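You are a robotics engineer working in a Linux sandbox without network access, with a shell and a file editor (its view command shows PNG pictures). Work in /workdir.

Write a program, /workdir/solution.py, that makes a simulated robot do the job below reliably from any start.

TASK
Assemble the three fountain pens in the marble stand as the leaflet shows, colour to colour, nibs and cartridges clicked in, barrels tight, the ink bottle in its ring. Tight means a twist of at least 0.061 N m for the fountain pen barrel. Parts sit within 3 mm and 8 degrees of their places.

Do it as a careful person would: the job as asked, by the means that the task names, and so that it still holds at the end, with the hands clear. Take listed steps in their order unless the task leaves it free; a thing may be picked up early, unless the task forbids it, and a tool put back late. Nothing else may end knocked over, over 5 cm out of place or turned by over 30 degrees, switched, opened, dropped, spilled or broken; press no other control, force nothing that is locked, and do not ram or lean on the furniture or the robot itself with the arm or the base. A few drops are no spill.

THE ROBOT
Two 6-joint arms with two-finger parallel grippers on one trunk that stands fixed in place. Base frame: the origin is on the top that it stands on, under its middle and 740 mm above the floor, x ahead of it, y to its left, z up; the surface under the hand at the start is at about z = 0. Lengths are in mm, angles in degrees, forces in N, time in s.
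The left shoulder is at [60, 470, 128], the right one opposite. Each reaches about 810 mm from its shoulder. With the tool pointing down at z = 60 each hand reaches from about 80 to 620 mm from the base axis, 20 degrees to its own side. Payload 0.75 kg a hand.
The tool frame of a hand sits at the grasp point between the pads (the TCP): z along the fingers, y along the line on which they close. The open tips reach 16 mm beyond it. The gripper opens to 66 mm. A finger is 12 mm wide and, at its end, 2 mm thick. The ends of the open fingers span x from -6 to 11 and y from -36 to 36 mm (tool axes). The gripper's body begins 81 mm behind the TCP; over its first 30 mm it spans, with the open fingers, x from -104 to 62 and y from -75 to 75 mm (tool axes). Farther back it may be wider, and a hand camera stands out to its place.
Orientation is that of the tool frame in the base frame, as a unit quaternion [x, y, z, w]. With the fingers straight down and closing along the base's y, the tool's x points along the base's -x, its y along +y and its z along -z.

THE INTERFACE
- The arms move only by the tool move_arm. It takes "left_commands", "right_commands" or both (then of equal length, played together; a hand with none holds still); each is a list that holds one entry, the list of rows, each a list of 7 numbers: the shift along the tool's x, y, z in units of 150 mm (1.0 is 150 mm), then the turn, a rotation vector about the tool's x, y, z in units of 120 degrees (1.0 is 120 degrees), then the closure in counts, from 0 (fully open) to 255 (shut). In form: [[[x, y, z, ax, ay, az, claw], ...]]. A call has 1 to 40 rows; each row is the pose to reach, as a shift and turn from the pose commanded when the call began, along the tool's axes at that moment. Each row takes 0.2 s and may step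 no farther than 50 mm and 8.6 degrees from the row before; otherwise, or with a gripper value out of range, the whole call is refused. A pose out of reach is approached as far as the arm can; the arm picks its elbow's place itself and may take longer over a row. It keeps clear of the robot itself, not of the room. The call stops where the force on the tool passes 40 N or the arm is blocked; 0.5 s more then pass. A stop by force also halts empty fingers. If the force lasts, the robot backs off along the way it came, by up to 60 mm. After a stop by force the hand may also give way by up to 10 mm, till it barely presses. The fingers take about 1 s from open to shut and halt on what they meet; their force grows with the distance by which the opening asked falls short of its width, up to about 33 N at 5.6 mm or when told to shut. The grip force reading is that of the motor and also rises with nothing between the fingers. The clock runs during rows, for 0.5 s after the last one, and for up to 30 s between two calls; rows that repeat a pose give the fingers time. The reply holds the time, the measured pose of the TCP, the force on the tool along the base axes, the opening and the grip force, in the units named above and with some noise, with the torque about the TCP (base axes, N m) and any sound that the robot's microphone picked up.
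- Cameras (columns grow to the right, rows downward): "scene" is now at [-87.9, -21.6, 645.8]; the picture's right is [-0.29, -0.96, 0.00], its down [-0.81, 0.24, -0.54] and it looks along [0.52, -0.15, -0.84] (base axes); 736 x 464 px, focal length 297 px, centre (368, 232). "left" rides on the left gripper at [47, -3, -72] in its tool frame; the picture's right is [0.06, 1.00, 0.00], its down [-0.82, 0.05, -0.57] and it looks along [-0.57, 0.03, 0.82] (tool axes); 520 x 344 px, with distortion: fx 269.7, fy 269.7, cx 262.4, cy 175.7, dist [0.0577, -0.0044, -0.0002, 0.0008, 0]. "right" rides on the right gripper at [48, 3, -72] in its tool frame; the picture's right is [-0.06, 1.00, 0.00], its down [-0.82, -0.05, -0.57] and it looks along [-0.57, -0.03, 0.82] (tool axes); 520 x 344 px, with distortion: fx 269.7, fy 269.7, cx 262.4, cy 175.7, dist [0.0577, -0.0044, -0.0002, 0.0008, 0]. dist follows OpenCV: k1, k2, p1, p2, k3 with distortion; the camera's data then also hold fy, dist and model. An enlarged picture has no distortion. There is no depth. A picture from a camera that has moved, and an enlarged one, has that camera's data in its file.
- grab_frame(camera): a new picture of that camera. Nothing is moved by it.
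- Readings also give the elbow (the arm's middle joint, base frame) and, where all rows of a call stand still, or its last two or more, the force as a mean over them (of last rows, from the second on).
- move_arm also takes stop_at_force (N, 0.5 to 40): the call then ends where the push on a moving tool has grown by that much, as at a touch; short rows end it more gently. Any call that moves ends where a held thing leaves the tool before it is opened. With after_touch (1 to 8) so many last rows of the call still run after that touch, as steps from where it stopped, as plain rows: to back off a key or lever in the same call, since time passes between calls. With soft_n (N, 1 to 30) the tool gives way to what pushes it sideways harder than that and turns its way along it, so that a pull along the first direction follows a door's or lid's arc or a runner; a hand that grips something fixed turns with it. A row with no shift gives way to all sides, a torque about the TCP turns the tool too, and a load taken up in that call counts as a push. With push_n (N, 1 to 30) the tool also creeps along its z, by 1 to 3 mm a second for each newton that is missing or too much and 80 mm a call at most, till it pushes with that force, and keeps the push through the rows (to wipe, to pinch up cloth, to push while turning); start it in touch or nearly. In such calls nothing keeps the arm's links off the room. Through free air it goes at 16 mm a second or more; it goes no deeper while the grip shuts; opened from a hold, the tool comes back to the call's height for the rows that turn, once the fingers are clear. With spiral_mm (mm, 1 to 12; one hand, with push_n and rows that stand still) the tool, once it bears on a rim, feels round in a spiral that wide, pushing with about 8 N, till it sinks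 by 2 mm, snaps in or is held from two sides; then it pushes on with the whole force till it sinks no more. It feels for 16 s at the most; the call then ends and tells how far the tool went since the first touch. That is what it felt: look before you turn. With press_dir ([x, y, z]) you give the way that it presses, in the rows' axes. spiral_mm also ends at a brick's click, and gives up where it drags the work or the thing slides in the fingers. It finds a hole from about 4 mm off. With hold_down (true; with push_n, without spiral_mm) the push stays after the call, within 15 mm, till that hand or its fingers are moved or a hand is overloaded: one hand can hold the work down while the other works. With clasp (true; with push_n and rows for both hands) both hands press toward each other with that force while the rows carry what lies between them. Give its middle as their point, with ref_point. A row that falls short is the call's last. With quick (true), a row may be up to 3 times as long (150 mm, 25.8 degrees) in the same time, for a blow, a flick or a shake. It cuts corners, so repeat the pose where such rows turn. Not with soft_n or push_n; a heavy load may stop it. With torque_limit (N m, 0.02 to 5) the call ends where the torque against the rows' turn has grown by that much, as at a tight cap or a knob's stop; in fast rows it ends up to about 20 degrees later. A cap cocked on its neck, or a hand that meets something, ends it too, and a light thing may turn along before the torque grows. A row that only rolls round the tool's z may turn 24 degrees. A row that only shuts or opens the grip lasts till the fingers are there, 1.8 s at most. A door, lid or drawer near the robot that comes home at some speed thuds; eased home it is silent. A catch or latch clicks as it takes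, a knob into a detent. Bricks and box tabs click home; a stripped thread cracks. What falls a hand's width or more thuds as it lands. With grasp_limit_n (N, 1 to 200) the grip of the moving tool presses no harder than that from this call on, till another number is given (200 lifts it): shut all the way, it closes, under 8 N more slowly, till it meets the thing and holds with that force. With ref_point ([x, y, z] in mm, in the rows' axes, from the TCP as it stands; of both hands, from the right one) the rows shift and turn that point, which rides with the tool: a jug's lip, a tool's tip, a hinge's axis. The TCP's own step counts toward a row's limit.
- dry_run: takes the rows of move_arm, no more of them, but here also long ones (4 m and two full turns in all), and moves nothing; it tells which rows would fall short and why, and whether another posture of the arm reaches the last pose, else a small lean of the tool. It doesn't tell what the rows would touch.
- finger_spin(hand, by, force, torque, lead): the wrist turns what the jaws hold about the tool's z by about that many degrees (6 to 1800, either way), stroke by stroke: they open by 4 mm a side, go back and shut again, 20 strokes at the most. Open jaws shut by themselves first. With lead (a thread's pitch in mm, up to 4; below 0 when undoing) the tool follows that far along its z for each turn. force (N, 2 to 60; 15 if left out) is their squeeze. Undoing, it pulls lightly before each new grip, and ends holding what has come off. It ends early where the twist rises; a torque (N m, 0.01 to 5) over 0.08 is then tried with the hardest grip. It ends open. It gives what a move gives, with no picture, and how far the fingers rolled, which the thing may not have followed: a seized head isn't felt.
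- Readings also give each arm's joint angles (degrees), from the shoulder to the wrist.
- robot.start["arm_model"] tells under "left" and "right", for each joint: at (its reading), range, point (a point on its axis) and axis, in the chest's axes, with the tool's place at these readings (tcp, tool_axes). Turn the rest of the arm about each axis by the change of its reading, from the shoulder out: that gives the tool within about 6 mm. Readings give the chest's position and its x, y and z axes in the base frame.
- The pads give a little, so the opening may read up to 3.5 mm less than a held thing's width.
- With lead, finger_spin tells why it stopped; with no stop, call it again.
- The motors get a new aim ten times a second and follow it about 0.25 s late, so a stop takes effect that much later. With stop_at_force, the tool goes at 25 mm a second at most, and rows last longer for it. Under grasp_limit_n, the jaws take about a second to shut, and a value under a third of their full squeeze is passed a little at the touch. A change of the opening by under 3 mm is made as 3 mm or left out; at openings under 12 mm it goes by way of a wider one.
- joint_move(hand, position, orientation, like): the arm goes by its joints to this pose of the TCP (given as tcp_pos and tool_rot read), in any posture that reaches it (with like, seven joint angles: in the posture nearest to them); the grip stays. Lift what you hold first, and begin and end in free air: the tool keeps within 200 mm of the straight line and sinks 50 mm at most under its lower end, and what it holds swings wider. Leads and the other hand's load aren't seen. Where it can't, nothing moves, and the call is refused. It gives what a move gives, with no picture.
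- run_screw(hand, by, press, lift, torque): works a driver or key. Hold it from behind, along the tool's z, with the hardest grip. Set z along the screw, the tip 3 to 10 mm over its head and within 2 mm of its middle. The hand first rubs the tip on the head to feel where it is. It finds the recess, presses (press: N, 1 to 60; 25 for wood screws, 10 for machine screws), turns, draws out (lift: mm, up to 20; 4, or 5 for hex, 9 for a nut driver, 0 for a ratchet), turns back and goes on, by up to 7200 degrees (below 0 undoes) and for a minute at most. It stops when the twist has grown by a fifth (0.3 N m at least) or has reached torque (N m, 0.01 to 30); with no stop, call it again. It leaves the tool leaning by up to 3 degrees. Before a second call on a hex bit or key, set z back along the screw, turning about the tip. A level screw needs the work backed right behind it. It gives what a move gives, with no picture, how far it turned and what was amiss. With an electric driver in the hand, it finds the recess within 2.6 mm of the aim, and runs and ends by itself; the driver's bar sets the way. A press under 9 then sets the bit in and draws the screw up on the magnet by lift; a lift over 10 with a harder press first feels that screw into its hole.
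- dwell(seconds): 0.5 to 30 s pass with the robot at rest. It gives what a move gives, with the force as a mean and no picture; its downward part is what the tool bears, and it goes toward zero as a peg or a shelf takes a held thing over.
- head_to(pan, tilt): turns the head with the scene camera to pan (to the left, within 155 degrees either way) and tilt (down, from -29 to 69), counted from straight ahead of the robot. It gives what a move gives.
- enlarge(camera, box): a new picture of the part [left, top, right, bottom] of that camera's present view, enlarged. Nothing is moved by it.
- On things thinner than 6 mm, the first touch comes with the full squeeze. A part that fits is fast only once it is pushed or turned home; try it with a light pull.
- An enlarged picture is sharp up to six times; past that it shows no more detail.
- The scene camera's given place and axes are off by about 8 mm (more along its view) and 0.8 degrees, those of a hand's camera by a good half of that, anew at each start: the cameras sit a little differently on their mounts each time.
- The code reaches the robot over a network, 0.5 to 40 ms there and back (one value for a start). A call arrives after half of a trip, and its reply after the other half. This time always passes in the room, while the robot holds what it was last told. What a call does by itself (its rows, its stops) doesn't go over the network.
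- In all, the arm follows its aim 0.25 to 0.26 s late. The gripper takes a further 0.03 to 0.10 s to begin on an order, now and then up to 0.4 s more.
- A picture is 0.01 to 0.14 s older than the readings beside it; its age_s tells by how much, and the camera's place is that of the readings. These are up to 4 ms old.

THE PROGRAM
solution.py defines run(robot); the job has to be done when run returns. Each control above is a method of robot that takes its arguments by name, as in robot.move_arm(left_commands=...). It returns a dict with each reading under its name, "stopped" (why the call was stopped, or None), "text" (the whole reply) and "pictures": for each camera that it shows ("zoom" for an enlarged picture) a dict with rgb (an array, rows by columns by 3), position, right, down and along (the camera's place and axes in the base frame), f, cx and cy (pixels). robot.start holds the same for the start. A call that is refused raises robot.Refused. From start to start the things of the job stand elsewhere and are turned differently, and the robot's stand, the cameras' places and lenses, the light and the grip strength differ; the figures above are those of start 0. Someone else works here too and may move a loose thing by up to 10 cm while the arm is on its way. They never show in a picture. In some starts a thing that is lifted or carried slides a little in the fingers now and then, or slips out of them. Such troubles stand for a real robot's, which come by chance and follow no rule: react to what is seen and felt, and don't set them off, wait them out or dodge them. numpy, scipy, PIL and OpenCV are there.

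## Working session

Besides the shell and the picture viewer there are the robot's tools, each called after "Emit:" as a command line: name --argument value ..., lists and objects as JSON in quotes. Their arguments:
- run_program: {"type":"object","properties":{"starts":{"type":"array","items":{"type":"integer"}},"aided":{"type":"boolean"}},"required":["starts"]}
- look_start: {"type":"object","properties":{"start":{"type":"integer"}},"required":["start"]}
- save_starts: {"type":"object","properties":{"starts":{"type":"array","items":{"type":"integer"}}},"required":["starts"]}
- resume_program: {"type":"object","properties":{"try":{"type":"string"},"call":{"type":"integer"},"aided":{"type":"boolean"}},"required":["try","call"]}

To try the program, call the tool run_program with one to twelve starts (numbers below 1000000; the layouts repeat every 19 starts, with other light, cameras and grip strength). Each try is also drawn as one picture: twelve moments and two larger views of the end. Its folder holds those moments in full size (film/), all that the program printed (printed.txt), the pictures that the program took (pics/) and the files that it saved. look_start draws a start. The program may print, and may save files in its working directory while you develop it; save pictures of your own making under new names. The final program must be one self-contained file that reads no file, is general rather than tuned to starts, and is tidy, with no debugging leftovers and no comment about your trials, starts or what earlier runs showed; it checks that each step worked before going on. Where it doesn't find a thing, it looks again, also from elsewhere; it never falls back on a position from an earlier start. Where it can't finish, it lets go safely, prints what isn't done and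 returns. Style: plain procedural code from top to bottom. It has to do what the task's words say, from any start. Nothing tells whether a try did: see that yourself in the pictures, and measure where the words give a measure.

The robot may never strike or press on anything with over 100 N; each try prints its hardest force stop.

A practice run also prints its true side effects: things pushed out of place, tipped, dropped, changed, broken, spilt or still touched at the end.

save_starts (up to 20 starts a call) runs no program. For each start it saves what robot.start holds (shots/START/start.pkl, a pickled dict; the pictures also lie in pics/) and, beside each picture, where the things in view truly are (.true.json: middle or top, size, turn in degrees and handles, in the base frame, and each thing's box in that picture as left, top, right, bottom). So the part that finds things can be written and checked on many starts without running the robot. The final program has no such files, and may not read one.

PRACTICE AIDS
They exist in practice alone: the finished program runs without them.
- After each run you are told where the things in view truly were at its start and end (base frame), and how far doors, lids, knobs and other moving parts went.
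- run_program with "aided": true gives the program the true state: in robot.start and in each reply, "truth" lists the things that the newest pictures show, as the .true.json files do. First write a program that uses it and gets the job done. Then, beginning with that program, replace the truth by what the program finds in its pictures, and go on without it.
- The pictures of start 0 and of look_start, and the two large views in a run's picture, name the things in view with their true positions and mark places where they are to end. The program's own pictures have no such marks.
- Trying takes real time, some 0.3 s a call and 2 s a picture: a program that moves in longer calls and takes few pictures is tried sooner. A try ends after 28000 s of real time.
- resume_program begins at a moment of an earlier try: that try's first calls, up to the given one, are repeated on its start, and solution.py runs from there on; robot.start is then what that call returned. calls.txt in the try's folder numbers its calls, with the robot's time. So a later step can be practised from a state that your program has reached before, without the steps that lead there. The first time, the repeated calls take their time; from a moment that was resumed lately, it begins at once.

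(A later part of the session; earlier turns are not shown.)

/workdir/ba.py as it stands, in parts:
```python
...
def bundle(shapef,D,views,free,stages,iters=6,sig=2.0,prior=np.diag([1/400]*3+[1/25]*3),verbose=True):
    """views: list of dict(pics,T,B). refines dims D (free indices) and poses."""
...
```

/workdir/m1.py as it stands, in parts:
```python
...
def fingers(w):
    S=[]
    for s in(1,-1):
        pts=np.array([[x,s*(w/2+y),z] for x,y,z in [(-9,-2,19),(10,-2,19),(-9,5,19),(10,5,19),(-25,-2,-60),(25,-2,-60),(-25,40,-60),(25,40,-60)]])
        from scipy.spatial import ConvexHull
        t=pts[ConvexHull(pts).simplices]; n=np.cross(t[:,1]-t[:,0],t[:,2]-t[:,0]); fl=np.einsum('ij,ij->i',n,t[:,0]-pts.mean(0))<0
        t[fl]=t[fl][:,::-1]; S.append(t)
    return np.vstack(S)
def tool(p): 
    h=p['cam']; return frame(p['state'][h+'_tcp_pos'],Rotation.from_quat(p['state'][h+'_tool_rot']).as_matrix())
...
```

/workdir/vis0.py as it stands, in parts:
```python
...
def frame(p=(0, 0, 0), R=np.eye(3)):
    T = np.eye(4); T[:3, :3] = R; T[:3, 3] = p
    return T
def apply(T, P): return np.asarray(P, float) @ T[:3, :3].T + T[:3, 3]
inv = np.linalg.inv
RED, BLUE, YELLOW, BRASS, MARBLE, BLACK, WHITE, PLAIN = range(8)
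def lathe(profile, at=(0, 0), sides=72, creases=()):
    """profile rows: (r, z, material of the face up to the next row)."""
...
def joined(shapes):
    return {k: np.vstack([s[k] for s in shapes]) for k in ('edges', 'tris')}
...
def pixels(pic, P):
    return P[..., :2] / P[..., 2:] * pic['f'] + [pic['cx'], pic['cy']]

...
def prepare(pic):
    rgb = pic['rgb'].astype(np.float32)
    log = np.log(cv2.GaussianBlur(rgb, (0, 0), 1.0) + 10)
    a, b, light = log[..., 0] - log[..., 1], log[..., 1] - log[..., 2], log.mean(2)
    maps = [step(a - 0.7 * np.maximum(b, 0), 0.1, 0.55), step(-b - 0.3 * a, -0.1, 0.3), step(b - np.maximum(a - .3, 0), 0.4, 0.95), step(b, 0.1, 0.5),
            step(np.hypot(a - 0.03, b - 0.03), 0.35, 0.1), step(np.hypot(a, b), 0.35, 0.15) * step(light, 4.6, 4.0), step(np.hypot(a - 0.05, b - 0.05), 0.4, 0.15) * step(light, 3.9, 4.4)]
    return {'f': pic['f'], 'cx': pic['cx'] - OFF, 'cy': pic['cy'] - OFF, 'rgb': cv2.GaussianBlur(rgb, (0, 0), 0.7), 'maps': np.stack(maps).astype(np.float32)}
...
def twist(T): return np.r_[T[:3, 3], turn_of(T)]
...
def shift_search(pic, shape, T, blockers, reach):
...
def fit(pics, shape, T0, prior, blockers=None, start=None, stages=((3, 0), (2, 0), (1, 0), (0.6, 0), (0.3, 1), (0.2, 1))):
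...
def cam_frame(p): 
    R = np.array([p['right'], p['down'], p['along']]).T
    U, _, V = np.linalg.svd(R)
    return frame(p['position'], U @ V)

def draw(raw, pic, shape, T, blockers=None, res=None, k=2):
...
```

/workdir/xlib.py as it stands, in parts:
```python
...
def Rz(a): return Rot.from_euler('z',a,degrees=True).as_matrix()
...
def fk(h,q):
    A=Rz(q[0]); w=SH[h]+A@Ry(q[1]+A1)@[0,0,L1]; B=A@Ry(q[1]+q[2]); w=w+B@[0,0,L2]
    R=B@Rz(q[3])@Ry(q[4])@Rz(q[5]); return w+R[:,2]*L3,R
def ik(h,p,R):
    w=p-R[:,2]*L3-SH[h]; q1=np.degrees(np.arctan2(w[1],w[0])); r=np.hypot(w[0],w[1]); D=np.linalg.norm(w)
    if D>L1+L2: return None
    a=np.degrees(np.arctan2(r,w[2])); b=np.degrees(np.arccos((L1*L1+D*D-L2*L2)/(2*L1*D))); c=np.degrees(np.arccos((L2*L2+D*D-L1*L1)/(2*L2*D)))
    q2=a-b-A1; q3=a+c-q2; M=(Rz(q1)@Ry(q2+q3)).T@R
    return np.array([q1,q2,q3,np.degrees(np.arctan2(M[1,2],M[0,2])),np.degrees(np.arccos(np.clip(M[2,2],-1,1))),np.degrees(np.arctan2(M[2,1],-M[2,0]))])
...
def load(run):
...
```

```bash
cd /workdir
cat > shapes0.py <<'EOF'
from vis0 import *
def cap(d,c):
    r,ch,rm,rb,zb,H=d
    return joined([lathe([(0,0,c),(r-ch,0,c),(r,ch,c),(r,H,c),(rm-.5,H,c)],sides=6,creases=(3,'sides')),lathe([(rm+.3,H,c),(rm,H,c),(rb,zb,c),(rb,40,c)],creases=(1,2))])
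CAP=[8.1,0.8,7.1,6.1,57,58]
def nibtop(d,c):
    r,z0,z1,rt,H,rm,rb,ch=d
    return lathe([(0,z0,c),(r-ch,z0,c),(r,z0+ch,c),(r,z1,c),(rt,z1,BLACK),(rt,H,BLACK),(rm,H,BLACK),(rb,H-1,BLACK),(rb,H-8,BLACK)],creases=(3,5,6,7))
NIB=[7.8,42,51,5.6,64,4.7,3.8,0.5]
def barrel(d,c):
    r0,zb,r1,z1,r2,z2,r3,H,rm,zm=d
    return lathe([(0,0,BRASS),(r0,0,BRASS),(r0,zb,c),(rm,zm,c),(r1,z1,c),(r2,z2,c),(r3,H,c),(0,H,c)],creases=(6,))
BAR=[7.9,2,7.3,50,6.3,68,4.5,77,7.9,25]
def cart(d,c):
    r,z0,z1,H,rt=d
    return lathe([(0,14,c),(r,14,c),(r,z0,WHITE),(r,z1,c),(r,H-.8,c),(rt,H,c),(0,H,c)])
CART=[3.6,30,34,38,3]
def bottle(d,c):
    r,z0,z1,z2,r2,z3,rc,zc,H=d
    return lathe([(0,0,PLAIN),(r-1,0,PLAIN),(r,1,PLAIN),(r,z0,WHITE),(r,z1,BLACK),(r,z2,BLACK),(r2,z3,BLACK),(rc,zc,BLACK),(rc,H-.6,BLACK),(rc-.6,H,BLACK),(0,H,BLACK)])
BOT=[22,8,24,28,19.5,34,13,38,53]
EOF
cat > m7.py <<'EOF'
from m1 import *
from shapes0 import *
from ba import bundle
import xlib,pickle
L,P=load('runs/005_start0'); CAL=pickle.load(open('tmp/cal.pkl','rb'))['runs/005_start0','right']
def cam(p):
    if p['cam']=='left': return cam_frame(p)
    t=tool(p); return frame(*xlib.fk('right',xlib.ik('right',t[:3,3],t[:3,:3])+[0.27,0.01,0.3,-2.45,0.29,-1.61]))@CAL['M']
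ims=[]
for name,f,D0,vs,free in (('bar',barrel,BAR,[(28,RED,(163,-265,18),0),(30,RED,(163,-265,18),0),(28,BLUE,(174,-308,18),0),(28,YELLOW,(151,-221,18),0)],[1,2,4,5,6,8,0]),
    ('bot',bottle,BOT,[(32,0,(392,-366,0),0),(34,0,(392,-366,0),0)],[1,2,3,4,5,6,7]),
    ('cap',cap,CAP,[(40,BLUE,(136,99,0),-67),(42,BLUE,(136,99,0),-67)],[0,1,2,3,4]),
    ('nib',nibtop,NIB,[(36,YELLOW,(389,224,12),0)],[1,2,3,5,6,7]),
    ('cart',cart,CART,[(30,BLUE,(107,-279,18),0),(30,YELLOW,(96,-236,18),0)],[0,1,2,4])):
    V=[]
    for i,c,pos,yaw in vs:
        p=P[i]; pic=prepare(p); T0=inv(cam(p))@frame(pos,Rz(yaw)); S=f(D0,c); B=apply(inv(cam_frame(p))@tool(p),fingers(66))
        T1=shift_search(pic,S,T0,B,90 if p['cam']=='left' else 50); pr=np.diag(1/np.array([6,6,2,.5,.5,2] if p['cam']=='right' else [9,9,9,4,4,4])**2)
        r=fit([pic],S,T0,pr,B,T1); V.append(dict(raw=p,c=c,pics=[pic],T=r['T'],T0=T0,prior=pr,B=B))
    print(name); c=vs[0][1]; VV=[v for v in V if v['c']==c]
    D1=bundle(lambda d:f(d,c),D0,VV,free,((1.5,0),(.8,1)),3,verbose=False); D1=bundle(lambda d:f(d,c),D1,VV,free,((.8,1),(.4,1)),4)
    for v in VV[:2]:
        im=draw(v['raw'],v['pics'][0],f(D1,c),v['T'],v['B'],v['res'],2); u=int(np.clip(pixels(v['pics'][0],apply(v['T'],[0,0,40]))[0]*2-200,0,640)); ims.append(im[:,u:u+400]); print(twist(inv(v['T0'])@v['T']))
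cv2.imwrite('tmp/a.png',np.vstack([np.hstack(ims[:4]),np.hstack(ims[4:8])])[:,:,::-1])
EOF
python3 m7.py
```

```text
bar
sd [0.57 0.08 0.1  0.92 0.11 0.08 0.11]
0 match 0.735 [ 7.6   2.17  7.69 50.    6.98 68.22  4.55 77.    7.67 25.  ]
3 match 0.760 [ 7.58  2.56  7.67 50.    6.92 69.32  4.55 77.    7.63 25.  ]
sd [0.28 0.08 0.1  0.78 0.11 0.07 0.1 ]
[ 0.03 -3.28 -0.3  -0.08  0.06  0.03]
[-0.43 -3.87  0.05 -0.06  0.08  0.01]Traceback (most recent call last):
  File "/workdir/m7.py", line 18, in <module>
    T1=shift_search(pic,S,T0,B,90 if p['cam']=='left' else 50); pr=np.diag(1/np.array([6,6,2,.5,.5,2] if p['cam']=='right' else [9,9,9,4,4,4])**2)
  File "/workdir/vis0.py", line 171, in shift_search
    total += o['weight'][k] @ (sample(pic['maps'][m], uv - 3 * n[k, None]) - sample(pic['maps'][m], uv + 3 * n[k, None]))
                                      ~~~~~~~~~~~^^^
IndexError: index 7 is out of bounds for axis 0 with size 7
```

View /workdir/tmp/a.png

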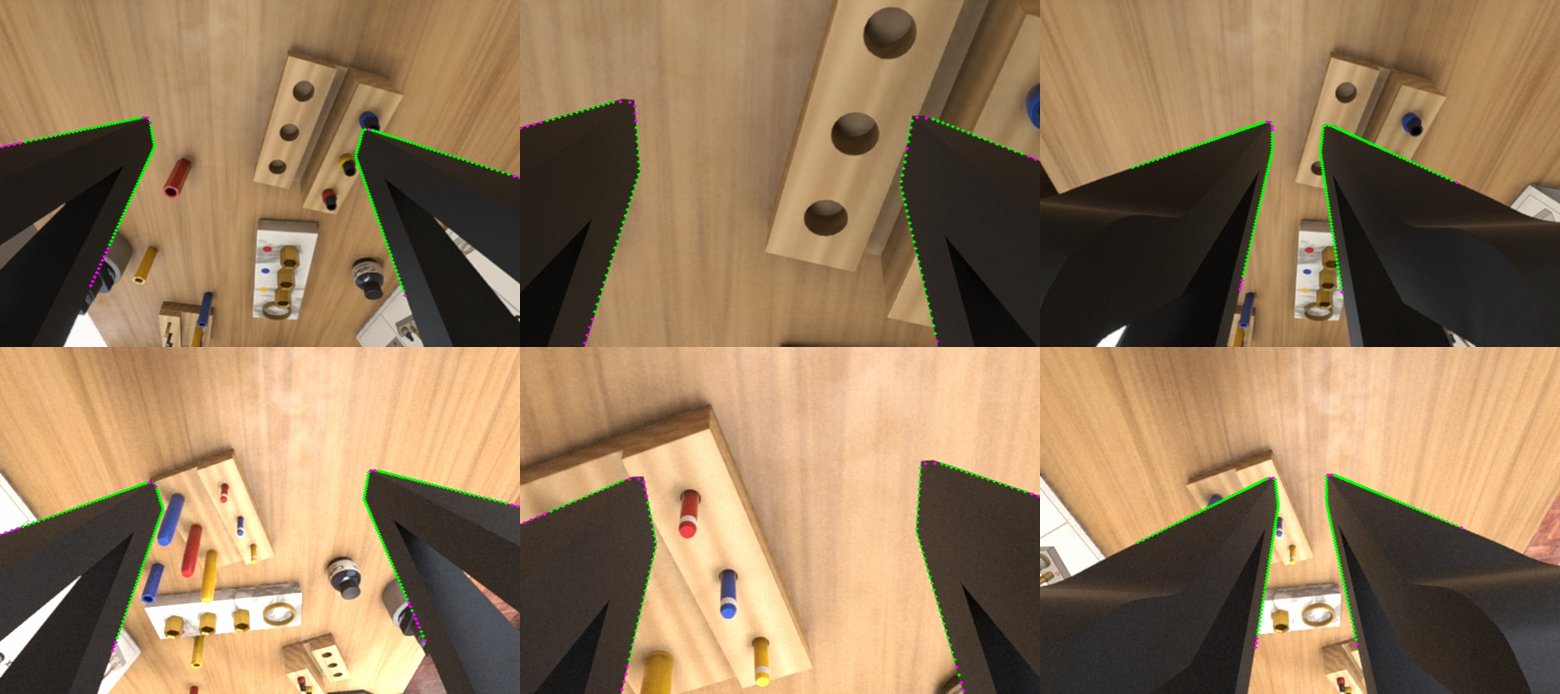

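```bash
cd /workdir; ls; wc -l *.py; ls runs
```

```text
ba.py
exp.py
m1.py
m2.py
m3.py
m4.py
m5.py
m6.py
m7.py
mont.py
pics
runs
shapes0.py
shots
solution.py
start0
tmp
vis0.py
xlib.py
   27 ba.py
   29 exp.py
   38 m1.py
   11 m2.py
   24 m3.py
   37 m4.py
   32 m5.py
   15 m6.py
   24 m7.py
   15 mont.py
   21 shapes0.py
   92 solution.py
  213 vis0.py
   63 xlib.py
  641 total
001_start0
003_start0
004_start0
005_start0
006_start1
006_start9
007_start1
```

```bash
cd /workdir; cat xlib.py; cat vis0.py
```

```text
import numpy as np, time, pickle
from scipy.spatial.transform import Rotation as Rot
np.set_printoptions(precision=2, suppress=True, linewidth=200)
SH={'left':np.array([60.,470,128]),'right':np.array([60.,-470,128])}
L1=305.85;A1=11.227;L2=300.;L3=199.7
def Rx(a): return Rot.from_euler('x',a,degrees=True).as_matrix()
def Ry(a): return Rot.from_euler('y',a,degrees=True).as_matrix()
def Rz(a): return Rot.from_euler('z',a,degrees=True).as_matrix()
def rv(R): return Rot.from_matrix(R).as_rotvec(degrees=True)
def ex(v): return Rot.from_rotvec(v,degrees=True).as_matrix()
def down(yaw,tilt=0): return Rz(yaw)@Ry(180+tilt)
def fk(h,q):
    A=Rz(q[0]); w=SH[h]+A@Ry(q[1]+A1)@[0,0,L1]; B=A@Ry(q[1]+q[2]); w=w+B@[0,0,L2]
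    R=B@Rz(q[3])@Ry(q[4])@Rz(q[5]); return w+R[:,2]*L3,R
def ik(h,p,R):
    w=p-R[:,2]*L3-SH[h]; q1=np.degrees(np.arctan2(w[1],w[0])); r=np.hypot(w[0],w[1]); D=np.linalg.norm(w)
    if D>L1+L2: return None
    a=np.degrees(np.arctan2(r,w[2])); b=np.degrees(np.arccos((L1*L1+D*D-L2*L2)/(2*L1*D))); c=np.degrees(np.arccos((L2*L2+D*D-L1*L1)/(2*L2*D)))
    q2=a-b-A1; q3=a+c-q2; M=(Rz(q1)@Ry(q2+q3)).T@R
    return np.array([q1,q2,q3,np.degrees(np.arctan2(M[1,2],M[0,2])),np.degrees(np.arccos(np.clip(M[2,2],-1,1))),np.degrees(np.arctan2(M[2,1],-M[2,0]))])
class X:
    def __init__(s,robot):
        s.robot=robot; s.r=robot.start; s.log=[]; s.claw={'left':0,'right':0}; s.C={}; s.truth=robot.start.get('truth')
    def pose(s,h): return np.array(s.r[h+'_tcp_pos']), Rot.from_quat(s.r[h+'_tool_rot']).as_matrix()
    def q(s,h):
        a=np.array(s.r[h+'_joint angles'])[[0,1,3,4,5,6]]
        return a*([-1,1,1,-1,1,-1] if h=='left' else 1)
    def call(s,name,tag='',**k):
        r=getattr(s.robot,name)(**k)
        if 'left_tcp_pos' in r: s.r=r
        if 'truth' in r: s.truth=r['truth']
        s.log.append(dict(name=name,tag=tag,args=k,r={a:b for a,b in r.items() if a!='pictures'},state={a:b for a,b in s.r.items() if a not in('pictures','text','truth','arm_model')},
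            pics={c:{a:b for a,b in p.items() if a!='rgb'} for c,p in r.get('pictures',{}).items()},C=dict(s.C)))
        return r
    def save(s): pickle.dump(s.log,open('log.pkl','wb'))
    def play(s,h,poses,**k):
        p0,R0=s.C.get(h) or s.pose(h)
        rows=[[float(v) for v in (*(R0.T@(p-p0)/150),*(rv(R0.T@R)/120),s.claw[h])] for p,R in poses]
        s.C[h]=poses[-1]
        r=s.call('move_arm',**{h+'_commands':[rows]},**k)
        if r['stopped']: print('STOP',r['stopped']); s.C[h]=None
        return r
    def line(s,h,p,R,step=30,hold=0,**k):
        p=np.array(p,float); p0,R0=s.C.get(h) or s.pose(h); w=rv(R0.T@R)
        n=int(max(1,np.ceil(np.linalg.norm(p-p0)/step),np.ceil(np.linalg.norm(w)/8)))
        return s.play(h,[(p0+(p-p0)*i/n,R0@ex(w*i/n)) for i in range(1,n+1)]+[(p,R)]*hold,**k)
    def jm(s,h,p,R):
        p=np.array(p,float); q=ik(h,p,R)*([-1,1,1,-1,1,-1] if h=='left' else 1)
        r=s.call('joint_move',hand=h,position=[float(v) for v in p],orientation=[float(v) for v in Rot.from_matrix(R).as_quat()],like=[float(v) for v in np.insert(q,2,0)])
        s.C[h]=(p,R); return r
    def grip(s,h,c,**k):
        s.claw[h]=c; return s.play(h,[s.C.get(h) or s.pose(h)],**k)
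    def shot(s,cam,box=None,tag=''):
        if box is None: return s.call('grab_frame',tag,camera=cam)['pictures'][cam]
        return s.call('enlarge',tag,camera=cam,box=[float(b) for b in box])['pictures']['zoom']
def load(run):
    import glob,cv2
    L=pickle.load(open(run+'/log.pkl','rb')); F=[f for f in sorted(glob.glob(run+'/pics/*.png'),key=lambda f:int(f.split('/')[-1].split('_')[0])) if not f.split('/')[-1].startswith('000_')]
    out=[]
    for e in L:
        for c,p in e['pics'].items():
            p=dict(p); p['file']=F[len(out)]; p['rgb']=cv2.imread(p['file'])[:,:,::-1].copy(); p['state']=e['state']; p['tag']=e['tag']; p['cam']=e['args'].get('camera'); p['truth']=e['r'].get('truth'); out.append(p)
    return L,out
import numpy as np, cv2
from scipy.spatial.transform import Rotation

def turn(v): return cv2.Rodrigues(np.radians(np.asarray(v, float)))[0]
def turn_of(R): return Rotation.from_matrix(R[:3, :3]).as_rotvec(degrees=True)
def frame(p=(0, 0, 0), R=np.eye(3)):
    T = np.eye(4); T[:3, :3] = R; T[:3, 3] = p
    return T
def apply(T, P): return np.asarray(P, float) @ T[:3, :3].T + T[:3, 3]
inv = np.linalg.inv
RED, BLUE, YELLOW, BRASS, MARBLE, BLACK, WHITE, PLAIN = range(8)

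def lathe(profile, at=(0, 0), sides=72, creases=()):
    """profile rows: (r, z, material of the face up to the next row)."""
    def ring(r, z, n):
        a = (np.arange(n + 1) + 0.5) * 2 * np.pi / n
        r = r / np.cos(np.pi / n) if n < 12 else r
        return np.c_[at[0] + r * np.cos(a), at[1] + r * np.sin(a), np.full(n + 1, z)]
    a = (np.arange(sides) + 1.0) * 2 * np.pi / sides
    normals = []
    for (r0, z0, _), (r1, z1, _) in zip(profile, profile[1:]):
        n = np.c_[(z1 - z0) * np.cos(a), (z1 - z0) * np.sin(a), np.full(sides, r0 - r1)]
        normals.append(n / np.linalg.norm(n, axis=1, keepdims=True))
    rows, tris = [], []
    def add(A, B, n1, n2, m1, m2, mark):
        length = np.linalg.norm(B[0] - A[0]); k = max(1, int(round(length / 1.0)))
        for s in (np.arange(k) + 0.5) / k:
            rows.append(np.c_[A + (B - A) * s, (B - A) / length, n1, n2, np.tile([m1, m2, mark, length / k], (sides, 1))])
    for i, (r, z, m) in enumerate(profile):
        A = ring(r, z, sides)
        if 0 < i < len(profile) - 1 and r > 0:
            before = profile[i - 1][2]
            add(A[:-1], A[1:], normals[i - 1], normals[i], before, m, 1 if before != m else 2 if i in creases else 0)
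        if i < len(profile) - 1:
            r1, z1, _ = profile[i + 1]
            if z1 != z and r > 0 and r1 > 0:
                add(A[:-1], ring(r1, z1, sides)[:-1], np.roll(normals[i], 1, 0), normals[i], m, m, 2 if sides == 6 and z1 > z and 'sides' in creases else 0)
            A, B = ring(r, z, min(sides, 18)), ring(r1, z1, min(sides, 18))
            tris += [np.stack([A[:-1], A[1:], B[1:]], 1), np.stack([A[:-1], B[1:], B[:-1]], 1)]
    return {'edges': np.vstack(rows), 'tris': np.vstack(tris)}

def moved(shape, T):
    E = shape['edges'].copy()
    E[:, :3] = apply(T, E[:, :3])
    for k in (3, 6, 9): E[:, k:k + 3] = E[:, k:k + 3] @ T[:3, :3].T
    return {'edges': E, 'tris': apply(T, shape['tris'])}
def joined(shapes):
    return {k: np.vstack([s[k] for s in shapes]) for k in ('edges', 'tris')}
def loft(low, high, m):
    """A solid between two quadrangles, both counterclockwise seen from +z."""
    V = np.array([*low, *high], float)
    faces = [(3, 2, 1, 0), (4, 5, 6, 7)] + [(i, (i + 1) % 4, (i + 1) % 4 + 4, i + 4) for i in range(4)]
    normal = {}
    for f in faces:
        n = np.cross(V[f[2]] - V[f[0]], V[f[3]] - V[f[1]])
        for i in range(4): normal[f[i - 1], f[i]] = n / np.linalg.norm(n)
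    rows = []
    for (i, j), n in normal.items():
        if i < j:
            length = np.linalg.norm(V[j] - V[i]); k = max(1, int(round(length)))
            rows += [[*(V[i] + (V[j] - V[i]) * s), *(V[j] - V[i]) / length, *n, *normal[j, i], m, m, 0, length / k] for s in (np.arange(k) + 0.5) / k]
    return {'edges': np.array(rows), 'tris': V[[t for a, b, c, d in faces for t in ((a, b, c), (a, c, d))]]}
def block(lo, hi, m):
    corners = [(lo[0], lo[1]), (hi[0], lo[1]), (hi[0], hi[1]), (lo[0], hi[1])]
    return loft([(*c, lo[2]) for c in corners], [(*c, hi[2]) for c in corners], m)

def hidden(P, tris):
    A, B, C = tris[:, 0], tris[:, 1], tris[:, 2]
    ab, bc, ca = np.cross(A, B), np.cross(B, C), np.cross(C, A)
    d = np.einsum('ij,ij->i', ab, C)
    front = d < -1e-6
    u, v, w = P @ ab[front].T, P @ bc[front].T, P @ ca[front].T
    return ((u < 0) & (v < 0) & (w < 0) & ((u + v + w) * 0.994 < d[front])).any(1)

def pixels(pic, P):
    return P[..., :2] / P[..., 2:] * pic['f'] + [pic['cx'], pic['cy']]

def step(x, lo, hi): return np.clip((x - lo) / (hi - lo), 0, 1)
def prepare(pic):
    rgb = pic['rgb'].astype(np.float32)
    log = np.log(cv2.GaussianBlur(rgb, (0, 0), 1.0) + 10)
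    a, b, light = log[..., 0] - log[..., 1], log[..., 1] - log[..., 2], log.mean(2)
    maps = [step(a - 0.7 * np.maximum(b, 0), 0.1, 0.55), step(-b - 0.3 * a, -0.1, 0.3), step(b - np.maximum(a - .3, 0), 0.4, 0.95), step(b, 0.1, 0.5),
            step(np.hypot(a - 0.03, b - 0.03), 0.35, 0.1), step(np.hypot(a, b), 0.35, 0.15) * step(light, 4.6, 4.0), step(np.hypot(a - 0.05, b - 0.05), 0.4, 0.15) * step(light, 3.9, 4.4)]
    return {'f': pic['f'], 'cx': pic['cx'] - OFF, 'cy': pic['cy'] - OFF, 'rgb': cv2.GaussianBlur(rgb, (0, 0), 0.7), 'maps': np.stack(maps).astype(np.float32)}
OFF = 0.5

def outline(shape, T, blockers=None):
    """Visible outline points of a shape at T in the camera's frame."""
    E = shape['edges']; eye = inv(T)[:3, 3]
    ray = eye - E[:, :3]; ray /= np.linalg.norm(ray, axis=1, keepdims=True)
    f1, f2 = np.einsum('ij,ij->i', ray, E[:, 6:9]), np.einsum('ij,ij->i', ray, E[:, 9:12])
    rim = (f1 > 0) != (f2 > 0)
    keep = rim | ((E[:, 14] > 0) & (f1 > 0.08) & (f2 > 0.08))
    E, rim, first, ray = E[keep], rim[keep], (f1 > 0)[keep], ray[keep]
    P = apply(T, E[:, :3])
    tris = apply(T, shape['tris'])
    out = np.where(rim[:, None], E[:, 6:9] + E[:, 9:12], np.cross(E[:, 6:9], E[:, 3:6]))
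    side = np.cross(ray, E[:, 3:6]); length = np.linalg.norm(side, axis=1)
    side *= (np.sign(np.einsum('ij,ij->i', side, out)) / np.maximum(length, 1e-6))[:, None]
    side = side @ T[:3, :3].T
    tris = tris if blockers is None else np.vstack([tris, blockers])
    ok = (P[:, 2] > 20) & (length > 0.15) & ~hidden(P + side * np.where(rim, 0.3, 0.0)[:, None], tris)
    inner = np.where(first, E[:, 12], E[:, 13]).astype(int)
    outer = np.where(rim, -1, E[:, 13]).astype(int)
    return {k: v[ok] for k, v in dict(P=E[:, :3], side=side, inner=inner, outer=outer, weight=E[:, 15] * length, index=np.flatnonzero(keep)).items()}

def lines(pic, o, T, reach):
    P = apply(T, o['P']); u = pixels(pic, P)
    n = o['side'][:, :2] / np.linalg.norm(o['side'][:, :2], axis=1, keepdims=True)
    h, w = pic['rgb'].shape[:2]
    ok = (u[:, 0] > 4) & (u[:, 0] < w - 5) & (u[:, 1] > 4) & (u[:, 1] < h - 5)
    return u, n, ok

def sample(img, uv):
    return cv2.remap(img, uv[..., 0].astype(np.float32), uv[..., 1].astype(np.float32), cv2.INTER_LINEAR, borderMode=cv2.BORDER_REPLICATE)

def profiles(pic, o, u, n, reach, fine):
    """Edge strength along each normal, from -reach to reach px in half pixels."""
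    s = np.arange(-2 * reach - 3, 2 * reach + 4) / 2
    t = n[:, ::-1] * [1, -1]
    uv = u[:, None] + s[None, :, None] * n[:, None]
    if fine:
        c = sum(sample(pic['rgb'], uv + k * t[:, None]) for k in (-1.5, 0, 1.5)) / 3
        g = c[:, 4:-2] - c[:, 2:-4]
        g = np.sqrt(0.3 * g.mean(2) ** 2 + g.var(2) * 2) / (np.median(c.mean(2), axis=1, keepdims=True) + 30) * 6
        return g
    g = np.zeros((len(u), 4 * reach + 1), np.float32)
    for m in np.unique(np.r_[o['inner'], o['outer']]):
        if 0 <= m < PLAIN:
            sign = (o['inner'] == m) * 1.0 - (o['outer'] == m)
            if sign.any():
                c = sample(pic['maps'][m], uv[sign != 0])
                g[sign != 0] += (c[:, :-6] - c[:, 6:]) * (sign / np.where(o['outer'] >= 0, 2, 1))[sign != 0, None]
    return g

def measure(pic, o, T, reach, fine):
    u, n, ok = lines(pic, o, T, reach)
    if not fine: ok &= (o['inner'] != o['outer']) & (o['inner'] != PLAIN)
    o = {k: v[ok] for k, v in o.items()}; u, n = u[ok], n[ok]
    if not len(u): return None
    g = profiles(pic, o, u, n, reach, fine)
    s = np.arange(-2 * reach, 2 * reach + 1) / 2
    peak = np.zeros(g.shape, bool); peak[:, 1:-1] = (g[:, 1:-1] >= g[:, :-2]) & (g[:, 1:-1] > g[:, 2:])
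    score = np.where(peak, np.minimum(g, 0.7) * np.exp(-0.7 * (s / reach) ** 2), 0)
    k = np.clip(score.argmax(1), 1, g.shape[1] - 2); i = np.arange(len(k))
    a, b, c = g[i, k - 1], g[i, k], g[i, k + 1]
    d = s[k] + 0.5 * np.clip(0.5 * (a - c) / np.minimum(a - 2 * b + c, -1e-6), -.5, .5)
    strength = step(score[i, k], 0.07, 0.3)
    return dict(P=o['P'], n=n, aim=np.einsum('ij,ij->i', u, n) + d, strength=strength, weight=o['weight'], index=o['index'], pic=pic, u=u + n * d[:, None], inner=o['inner'])

def residuals(m, T):
    pic = m['pic']; P = apply(T, m['P']); z = P[:, 2:]
    r = m['aim'] - np.einsum('ij,ij->i', pixels(pic, P), m['n'])
    g = np.c_[m['n'], -np.einsum('ij,ij->i', m['n'], P[:, :2] / z)] * pic['f'] / z
    g = g @ T[:3, :3]
    return r, np.c_[g, np.radians(np.cross(m['P'], g))]

def twist(T): return np.r_[T[:3, 3], turn_of(T)]
def untwist(x): return frame(x[:3], turn(x[3:]))

def shift_search(pic, shape, T, blockers, reach):
    o = outline(shape, T, blockers); u, n, ok = lines(pic, o, T, reach)
    ok &= o['inner'] != o['outer']
    o = {k: v[ok] for k, v in o.items()}; u, n = u[ok], n[ok]
    r = np.arange(-reach, reach + 1, 2); D = np.stack(np.meshgrid(r, r), -1).reshape(-1, 2)
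    total = np.zeros(len(D))
    for m in np.unique(o['inner']):
        k = o['inner'] == m
        uv = u[k, None] + D[None]
        total += o['weight'][k] @ (sample(pic['maps'][m], uv - 3 * n[k, None]) - sample(pic['maps'][m], uv + 3 * n[k, None]))
    d = D[total.argmax()]
    c = apply(T, o['P'].mean(0)); a = c / c[2]; b = a + np.r_[d / pic['f'], 0]
    return frame(R=turn(np.degrees(np.cross(a, b) / np.linalg.norm(a) / np.linalg.norm(b)))) @ T

def fit(pics, shape, T0, prior, blockers=None, start=None, stages=((3, 0), (2, 0), (1, 0), (0.6, 0), (0.3, 1), (0.2, 1))):
    T = T0 if start is None else start
    for mm, fine in stages:
        o = outline(shape, T, blockers)
        depth = np.median(apply(T, o['P'])[:, 2])
        M = []
        for pic in pics:
            reach = max(2 if fine else 3, int(round(mm * pic['f'] / depth)))
            m = measure(pic, o, T, reach, fine)
            if m: M.append((m, reach))
        for it in range(4):
            H = prior.copy(); b = -prior @ twist(inv(T0) @ T); seen = total = 0
            for m, reach in M:
                r, J = residuals(m, T)
                scale = max(0.5, reach * (0.6, 0.4, 0.3, 0.25)[it])
                good = m['strength'] / (1 + (r / scale) ** 2) ** 2
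                w = good * m['weight'] * 0.25 / scale ** 2
                H += J.T @ (J * w[:, None]); b += J.T @ (w * r)
                m['r'] = r; m['good'] = good
                seen += m['weight'] @ ((np.abs(r) < 1.0) * (m['strength'] > 0.3)); total += m['weight'].sum()
            T = T @ untwist(np.linalg.solve(H, b))
    return dict(T=T, info=H - prior, match=seen / max(total, 1e-6), length=total, M=[m for m, _ in M])

def cam_frame(p): 
    R = np.array([p['right'], p['down'], p['along']]).T
    U, _, V = np.linalg.svd(R)
    return frame(p['position'], U @ V)

def draw(raw, pic, shape, T, blockers=None, res=None, k=2):
    im = cv2.resize(raw['rgb'], None, fx=k, fy=k, interpolation=cv2.INTER_CUBIC)
    o = outline(shape, T, blockers); u = (pixels(pic, apply(T, o['P'])) + .5) * k - .5
    good = {}
    if res:
        for m in res['M']:
            if m['pic'] is pic: good = dict(zip(m['index'], m['good']))
    for p, i in zip(u, o['index']):
        cv2.circle(im, (int(p[0] * 8), int(p[1] * 8)), 8, (0, 255, 0) if good.get(i, 0) > 0.25 else (255, 0, 255), -1, cv2.LINE_AA, 3)
    return im
```

```bash
cd /workdir; cat m1.py shapes0.py m7.py ba.py exp.py
```

```text
from xlib import load,Rz
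from vis0 import *
import time
np.set_printoptions(precision=2, suppress=True, linewidth=200)
def stand(d):
    top,sx,sp,sy,ro,ri,dy,dr,rx,r1,r0,rz,hx,hy,zt,rb,zb=d
    S=[block((-hx,-hy,zb),(hx,hy,top),MARBLE)]
    for i in range(3):
        S.append(lathe([(ro+1,top,MARBLE),(ro,top,BRASS),(ro,zt,BRASS),(ri,zt,BRASS),(rb,zt-2,BRASS),(rb,top,BRASS)],(sx+sp*i,sy),6,creases=(2,3)))
        S.append(lathe([(dr+1,top+.2,MARBLE),(dr,top+.2,i),(0,top+.2,i)],(sx+sp*i,dy),36))
    S.append(lathe([(r1+1,top,MARBLE),(r1,top,BRASS),(r1,rz,BRASS),(r0,rz,BRASS),(r0,top,MARBLE),(r0-1,top,MARBLE)],(rx,0)))
    return joined(S)
D=np.array([24.05,-80.2,52,5.87,12.02,10.44,-26.17,6.95,81.9,25.82,22.71,32.07,117.2,41.55,48,8.62,2.7])
def fingers(w):
    S=[]
    for s in(1,-1):
        pts=np.array([[x,s*(w/2+y),z] for x,y,z in [(-9,-2,19),(10,-2,19),(-9,5,19),(10,5,19),(-25,-2,-60),(25,-2,-60),(-25,40,-60),(25,40,-60)]])
        from scipy.spatial import ConvexHull
        t=pts[ConvexHull(pts).simplices]; n=np.cross(t[:,1]-t[:,0],t[:,2]-t[:,0]); fl=np.einsum('ij,ij->i',n,t[:,0]-pts.mean(0))<0
        t[fl]=t[fl][:,::-1]; S.append(t)
    return np.vstack(S)
def tool(p): 
    h=p['cam']; return frame(p['state'][h+'_tcp_pos'],Rotation.from_quat(p['state'][h+'_tool_rot']).as_matrix())
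def undist(p):
    if 'dist' not in p: return p
    K=np.array([[p['f'],0,p['cx']-.5],[0,p['f'],p['cy']-.5],[0,0,1]]); q=dict(p); q['rgb']=cv2.undistort(p['rgb'],K,np.array(p['dist'])); return q
if __name__=='__main__':
    L,P=load('runs/005_start0'); S=stand(D); W=frame((226,-106,0),Rz(169)); ims=[]; out=[]
    for i,p in enumerate(P):
        if p['tag'] not in('stand','sock','full'): continue
        t=time.time(); p=undist(p); pic=prepare(p); C=cam_frame(p); T0=inv(C)@W; B=apply(inv(C)@tool(p),fingers(66))
        T1=shift_search(pic,S,T0,B,40)
        r=fit([pic],S,T0,np.diag([1/400]*3+[1/25]*3),B,T1,stages=((8,0),(5,0),(3,0),(2,0),(1,0),(.5,1),(.3,1)))
        Ct=W@inv(r['T']); 
        print(i,p['cam'],'%.2f %d'%(r['match'],r['length']),Ct[:3,3]-C[:3,3],turn_of(Ct@inv(C)),p['state'][p['cam']+'_joint angles'],'%.2f'%(time.time()-t))
        ims.append(draw(p,pic,S,r['T'],B,r,1)); out.append((i,r['T']))
    import pickle; pickle.dump(out,open('tmp/T.pkl','wb'))
    cv2.imwrite('tmp/a.png',np.vstack([np.hstack(ims[k:k+3]) for k in (1,7,13,21)])[:,:,::-1])
from vis0 import *
def cap(d,c):
    r,ch,rm,rb,zb,H=d
    return joined([lathe([(0,0,c),(r-ch,0,c),(r,ch,c),(r,H,c),(rm-.5,H,c)],sides=6,creases=(3,'sides')),lathe([(rm+.3,H,c),(rm,H,c),(rb,zb,c),(rb,40,c)],creases=(1,2))])
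CAP=[8.1,0.8,7.1,6.1,57,58]
def nibtop(d,c):
    r,z0,z1,rt,H,rm,rb,ch=d
    return lathe([(0,z0,c),(r-ch,z0,c),(r,z0+ch,c),(r,z1,c),(rt,z1,BLACK),(rt,H,BLACK),(rm,H,BLACK),(rb,H-1,BLACK),(rb,H-8,BLACK)],creases=(3,5,6,7))
NIB=[7.8,42,51,5.6,64,4.7,3.8,0.5]
def barrel(d,c):
    r0,zb,r1,z1,r2,z2,r3,H,rm,zm=d
    return lathe([(0,0,BRASS),(r0,0,BRASS),(r0,zb,c),(rm,zm,c),(r1,z1,c),(r2,z2,c),(r3,H,c),(0,H,c)],creases=(6,))
BAR=[7.9,2,7.3,50,6.3,68,4.5,77,7.9,25]
def cart(d,c):
    r,z0,z1,H,rt=d
    return lathe([(0,14,c),(r,14,c),(r,z0,WHITE),(r,z1,c),(r,H-.8,c),(rt,H,c),(0,H,c)])
CART=[3.6,30,34,38,3]
def bottle(d,c):
    r,z0,z1,z2,r2,z3,rc,zc,H=d
    return lathe([(0,0,PLAIN),(r-1,0,PLAIN),(r,1,PLAIN),(r,z0,WHITE),(r,z1,BLACK),(r,z2,BLACK),(r2,z3,BLACK),(rc,zc,BLACK),(rc,H-.6,BLACK),(rc-.6,H,BLACK),(0,H,BLACK)])
BOT=[22,8,24,28,19.5,34,13,38,53]
from m1 import *
from shapes0 import *
from ba import bundle
import xlib,pickle
L,P=load('runs/005_start0'); CAL=pickle.load(open('tmp/cal.pkl','rb'))['runs/005_start0','right']
def cam(p):
    if p['cam']=='left': return cam_frame(p)
    t=tool(p); return frame(*xlib.fk('right',xlib.ik('right',t[:3,3],t[:3,:3])+[0.27,0.01,0.3,-2.45,0.29,-1.61]))@CAL['M']
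ims=[]
for name,f,D0,vs,free in (('bar',barrel,BAR,[(28,RED,(163,-265,18),0),(30,RED,(163,-265,18),0),(28,BLUE,(174,-308,18),0),(28,YELLOW,(151,-221,18),0)],[1,2,4,5,6,8,0]),
    ('bot',bottle,BOT,[(32,0,(392,-366,0),0),(34,0,(392,-366,0),0)],[1,2,3,4,5,6,7]),
    ('cap',cap,CAP,[(40,BLUE,(136,99,0),-67),(42,BLUE,(136,99,0),-67)],[0,1,2,3,4]),
    ('nib',nibtop,NIB,[(36,YELLOW,(389,224,12),0)],[1,2,3,5,6,7]),
    ('cart',cart,CART,[(30,BLUE,(107,-279,18),0),(30,YELLOW,(96,-236,18),0)],[0,1,2,4])):
    V=[]
    for i,c,pos,yaw in vs:
        p=P[i]; pic=prepare(p); T0=inv(cam(p))@frame(pos,Rz(yaw)); S=f(D0,c); B=apply(inv(cam_frame(p))@tool(p),fingers(66))
        T1=shift_search(pic,S,T0,B,90 if p['cam']=='left' else 50); pr=np.diag(1/np.array([6,6,2,.5,.5,2] if p['cam']=='right' else [9,9,9,4,4,4])**2)
        r=fit([pic],S,T0,pr,B,T1); V.append(dict(raw=p,c=c,pics=[pic],T=r['T'],T0=T0,prior=pr,B=B))
    print(name); c=vs[0][1]; VV=[v for v in V if v['c']==c]
    D1=bundle(lambda d:f(d,c),D0,VV,free,((1.5,0),(.8,1)),3,verbose=False); D1=bundle(lambda d:f(d,c),D1,VV,free,((.8,1),(.4,1)),4)
    for v in VV[:2]:
        im=draw(v['raw'],v['pics'][0],f(D1,c),v['T'],v['B'],v['res'],2); u=int(np.clip(pixels(v['pics'][0],apply(v['T'],[0,0,40]))[0]*2-200,0,640)); ims.append(im[:,u:u+400]); print(twist(inv(v['T0'])@v['T']))
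cv2.imwrite('tmp/a.png',np.vstack([np.hstack(ims[:4]),np.hstack(ims[4:8])])[:,:,::-1])
from vis0 import *
def bundle(shapef,D,views,free,stages,iters=6,sig=2.0,prior=np.diag([1/400]*3+[1/25]*3),verbose=True):
    """views: list of dict(pics,T,B). refines dims D (free indices) and poses."""
    D=np.array(D,float); D0=D.copy()
    for it in range(iters):
        def deriv(*a):
            S=shapef(D,*a); dS=[]
            for k in free:
                for e in (1e-4,-1e-4):
                    d=D.copy(); d[k]+=e; E=shapef(d,*a)['edges']
                    if E.shape==S['edges'].shape: break
                dS.append((E[:,:3]-S['edges'][:,:3])/e)
            return S,np.stack(dS,-1)
        S,dS=deriv(); H=np.eye(len(free))/sig**2; b=H@(D0-D)[free]; ms=[]; keep=[]
        for v in views:
            pr=v.get('prior',prior)
            r=fit(v['pics'],S,v.get('T0',v['T']),pr,v.get('B'),v['T'],stages=stages); v['T']=r['T']; v['res']=r; ms.append(r['match'])
            A=np.zeros((6+len(free),)*2); c=np.zeros(6+len(free)); A[:6,:6]=pr; c[:6]=-pr@twist(inv(v.get('T0',v['T']))@v['T'])
            for m in r['M']:
                res,J=residuals(m,v['T']); J=np.c_[J,np.einsum('ij,ijk->ik',J[:,:3],dS[m['index']])]
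                w=m['strength']/(1+(res/1.0)**2)**2*m['weight']; A+=J.T@(J*w[:,None]); c+=J.T@(w*res)
            K=np.linalg.solve(A[:6,:6],A[:6,6:]); H+=A[6:,6:]-A[6:,:6]@K; b+=c[6:]-K.T@c[:6]; keep.append(K)
        dx=np.linalg.solve(H,b); D[free]+=dx
        for v,K in zip(views,keep): v['T']=v['T']@untwist(-K@dx)
        if verbose and (it%3==0 or it==iters-1): print(it,'match %.3f'%np.mean(ms),D)
    print('sd',np.sqrt(np.diag(inv(H))))
    return D
def run(robot):
    x=X(robot); h='right'; rng=np.random.default_rng(0)
    P=np.array([280,-30,130.]); R=down(40)
    x.jm(h,P,R); q0=ik(h,P,R)
    print('zero shifts')
    for i in range(8):
        r=x.play(h,[(P,R)]); print(x.pose(h)[0]-P,x.q(h)-q0,r[h+'_force'])
    print('same descent')
    for i in range(8):
        x.line(h,P+[0,0,20],R); r=x.line(h,P,R,step=4 if i<4 else 1); print(x.pose(h)[0]-P,x.q(h)-q0,r[h+'_force'])
    print('dither')
    for i in range(6):
        x.line(h,P+rng.normal(0,8,3),R); x.line(h,P,R)
        A=np.array([.4,1.0,.7,.6,.6,.6]); n=8
        r=x.play(h,[fk(h,q0+A*(1-k/n)*(-1)**k) for k in range(n+1) for _ in range(2)]); print(x.pose(h)[0]-P,x.q(h)-q0,r[h+'_force'])
    for gain in (1.0,0.6):
      print('integrate',gain)
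      for i in range(4):
        x.line(h,P+rng.normal(0,8,3)+[0,0,20],R); x.line(h,P,R); o=[]
        for k in range(10):
            e=P-x.pose(h)[0]; o.append('%.1f/%.1f'%(np.hypot(*e[:2]),e[2])); x.play(h,[(x.C[h][0]+gain*e,R)])
        print(*o)
    print('stepwise descent')
    for i in range(4):
        x.line(h,P+[0,0,40],R); x.line(h,P+[0,0,20],R,step=5); o=[]
        for k in range(14):
            e=P-x.pose(h)[0]; o.append('%.1f,%.1f'%(e[0],e[1])); x.play(h,[(x.C[h][0]+[*(0.6*e[:2]),-1.5],R)])
        print(*o)
    x.save()
```

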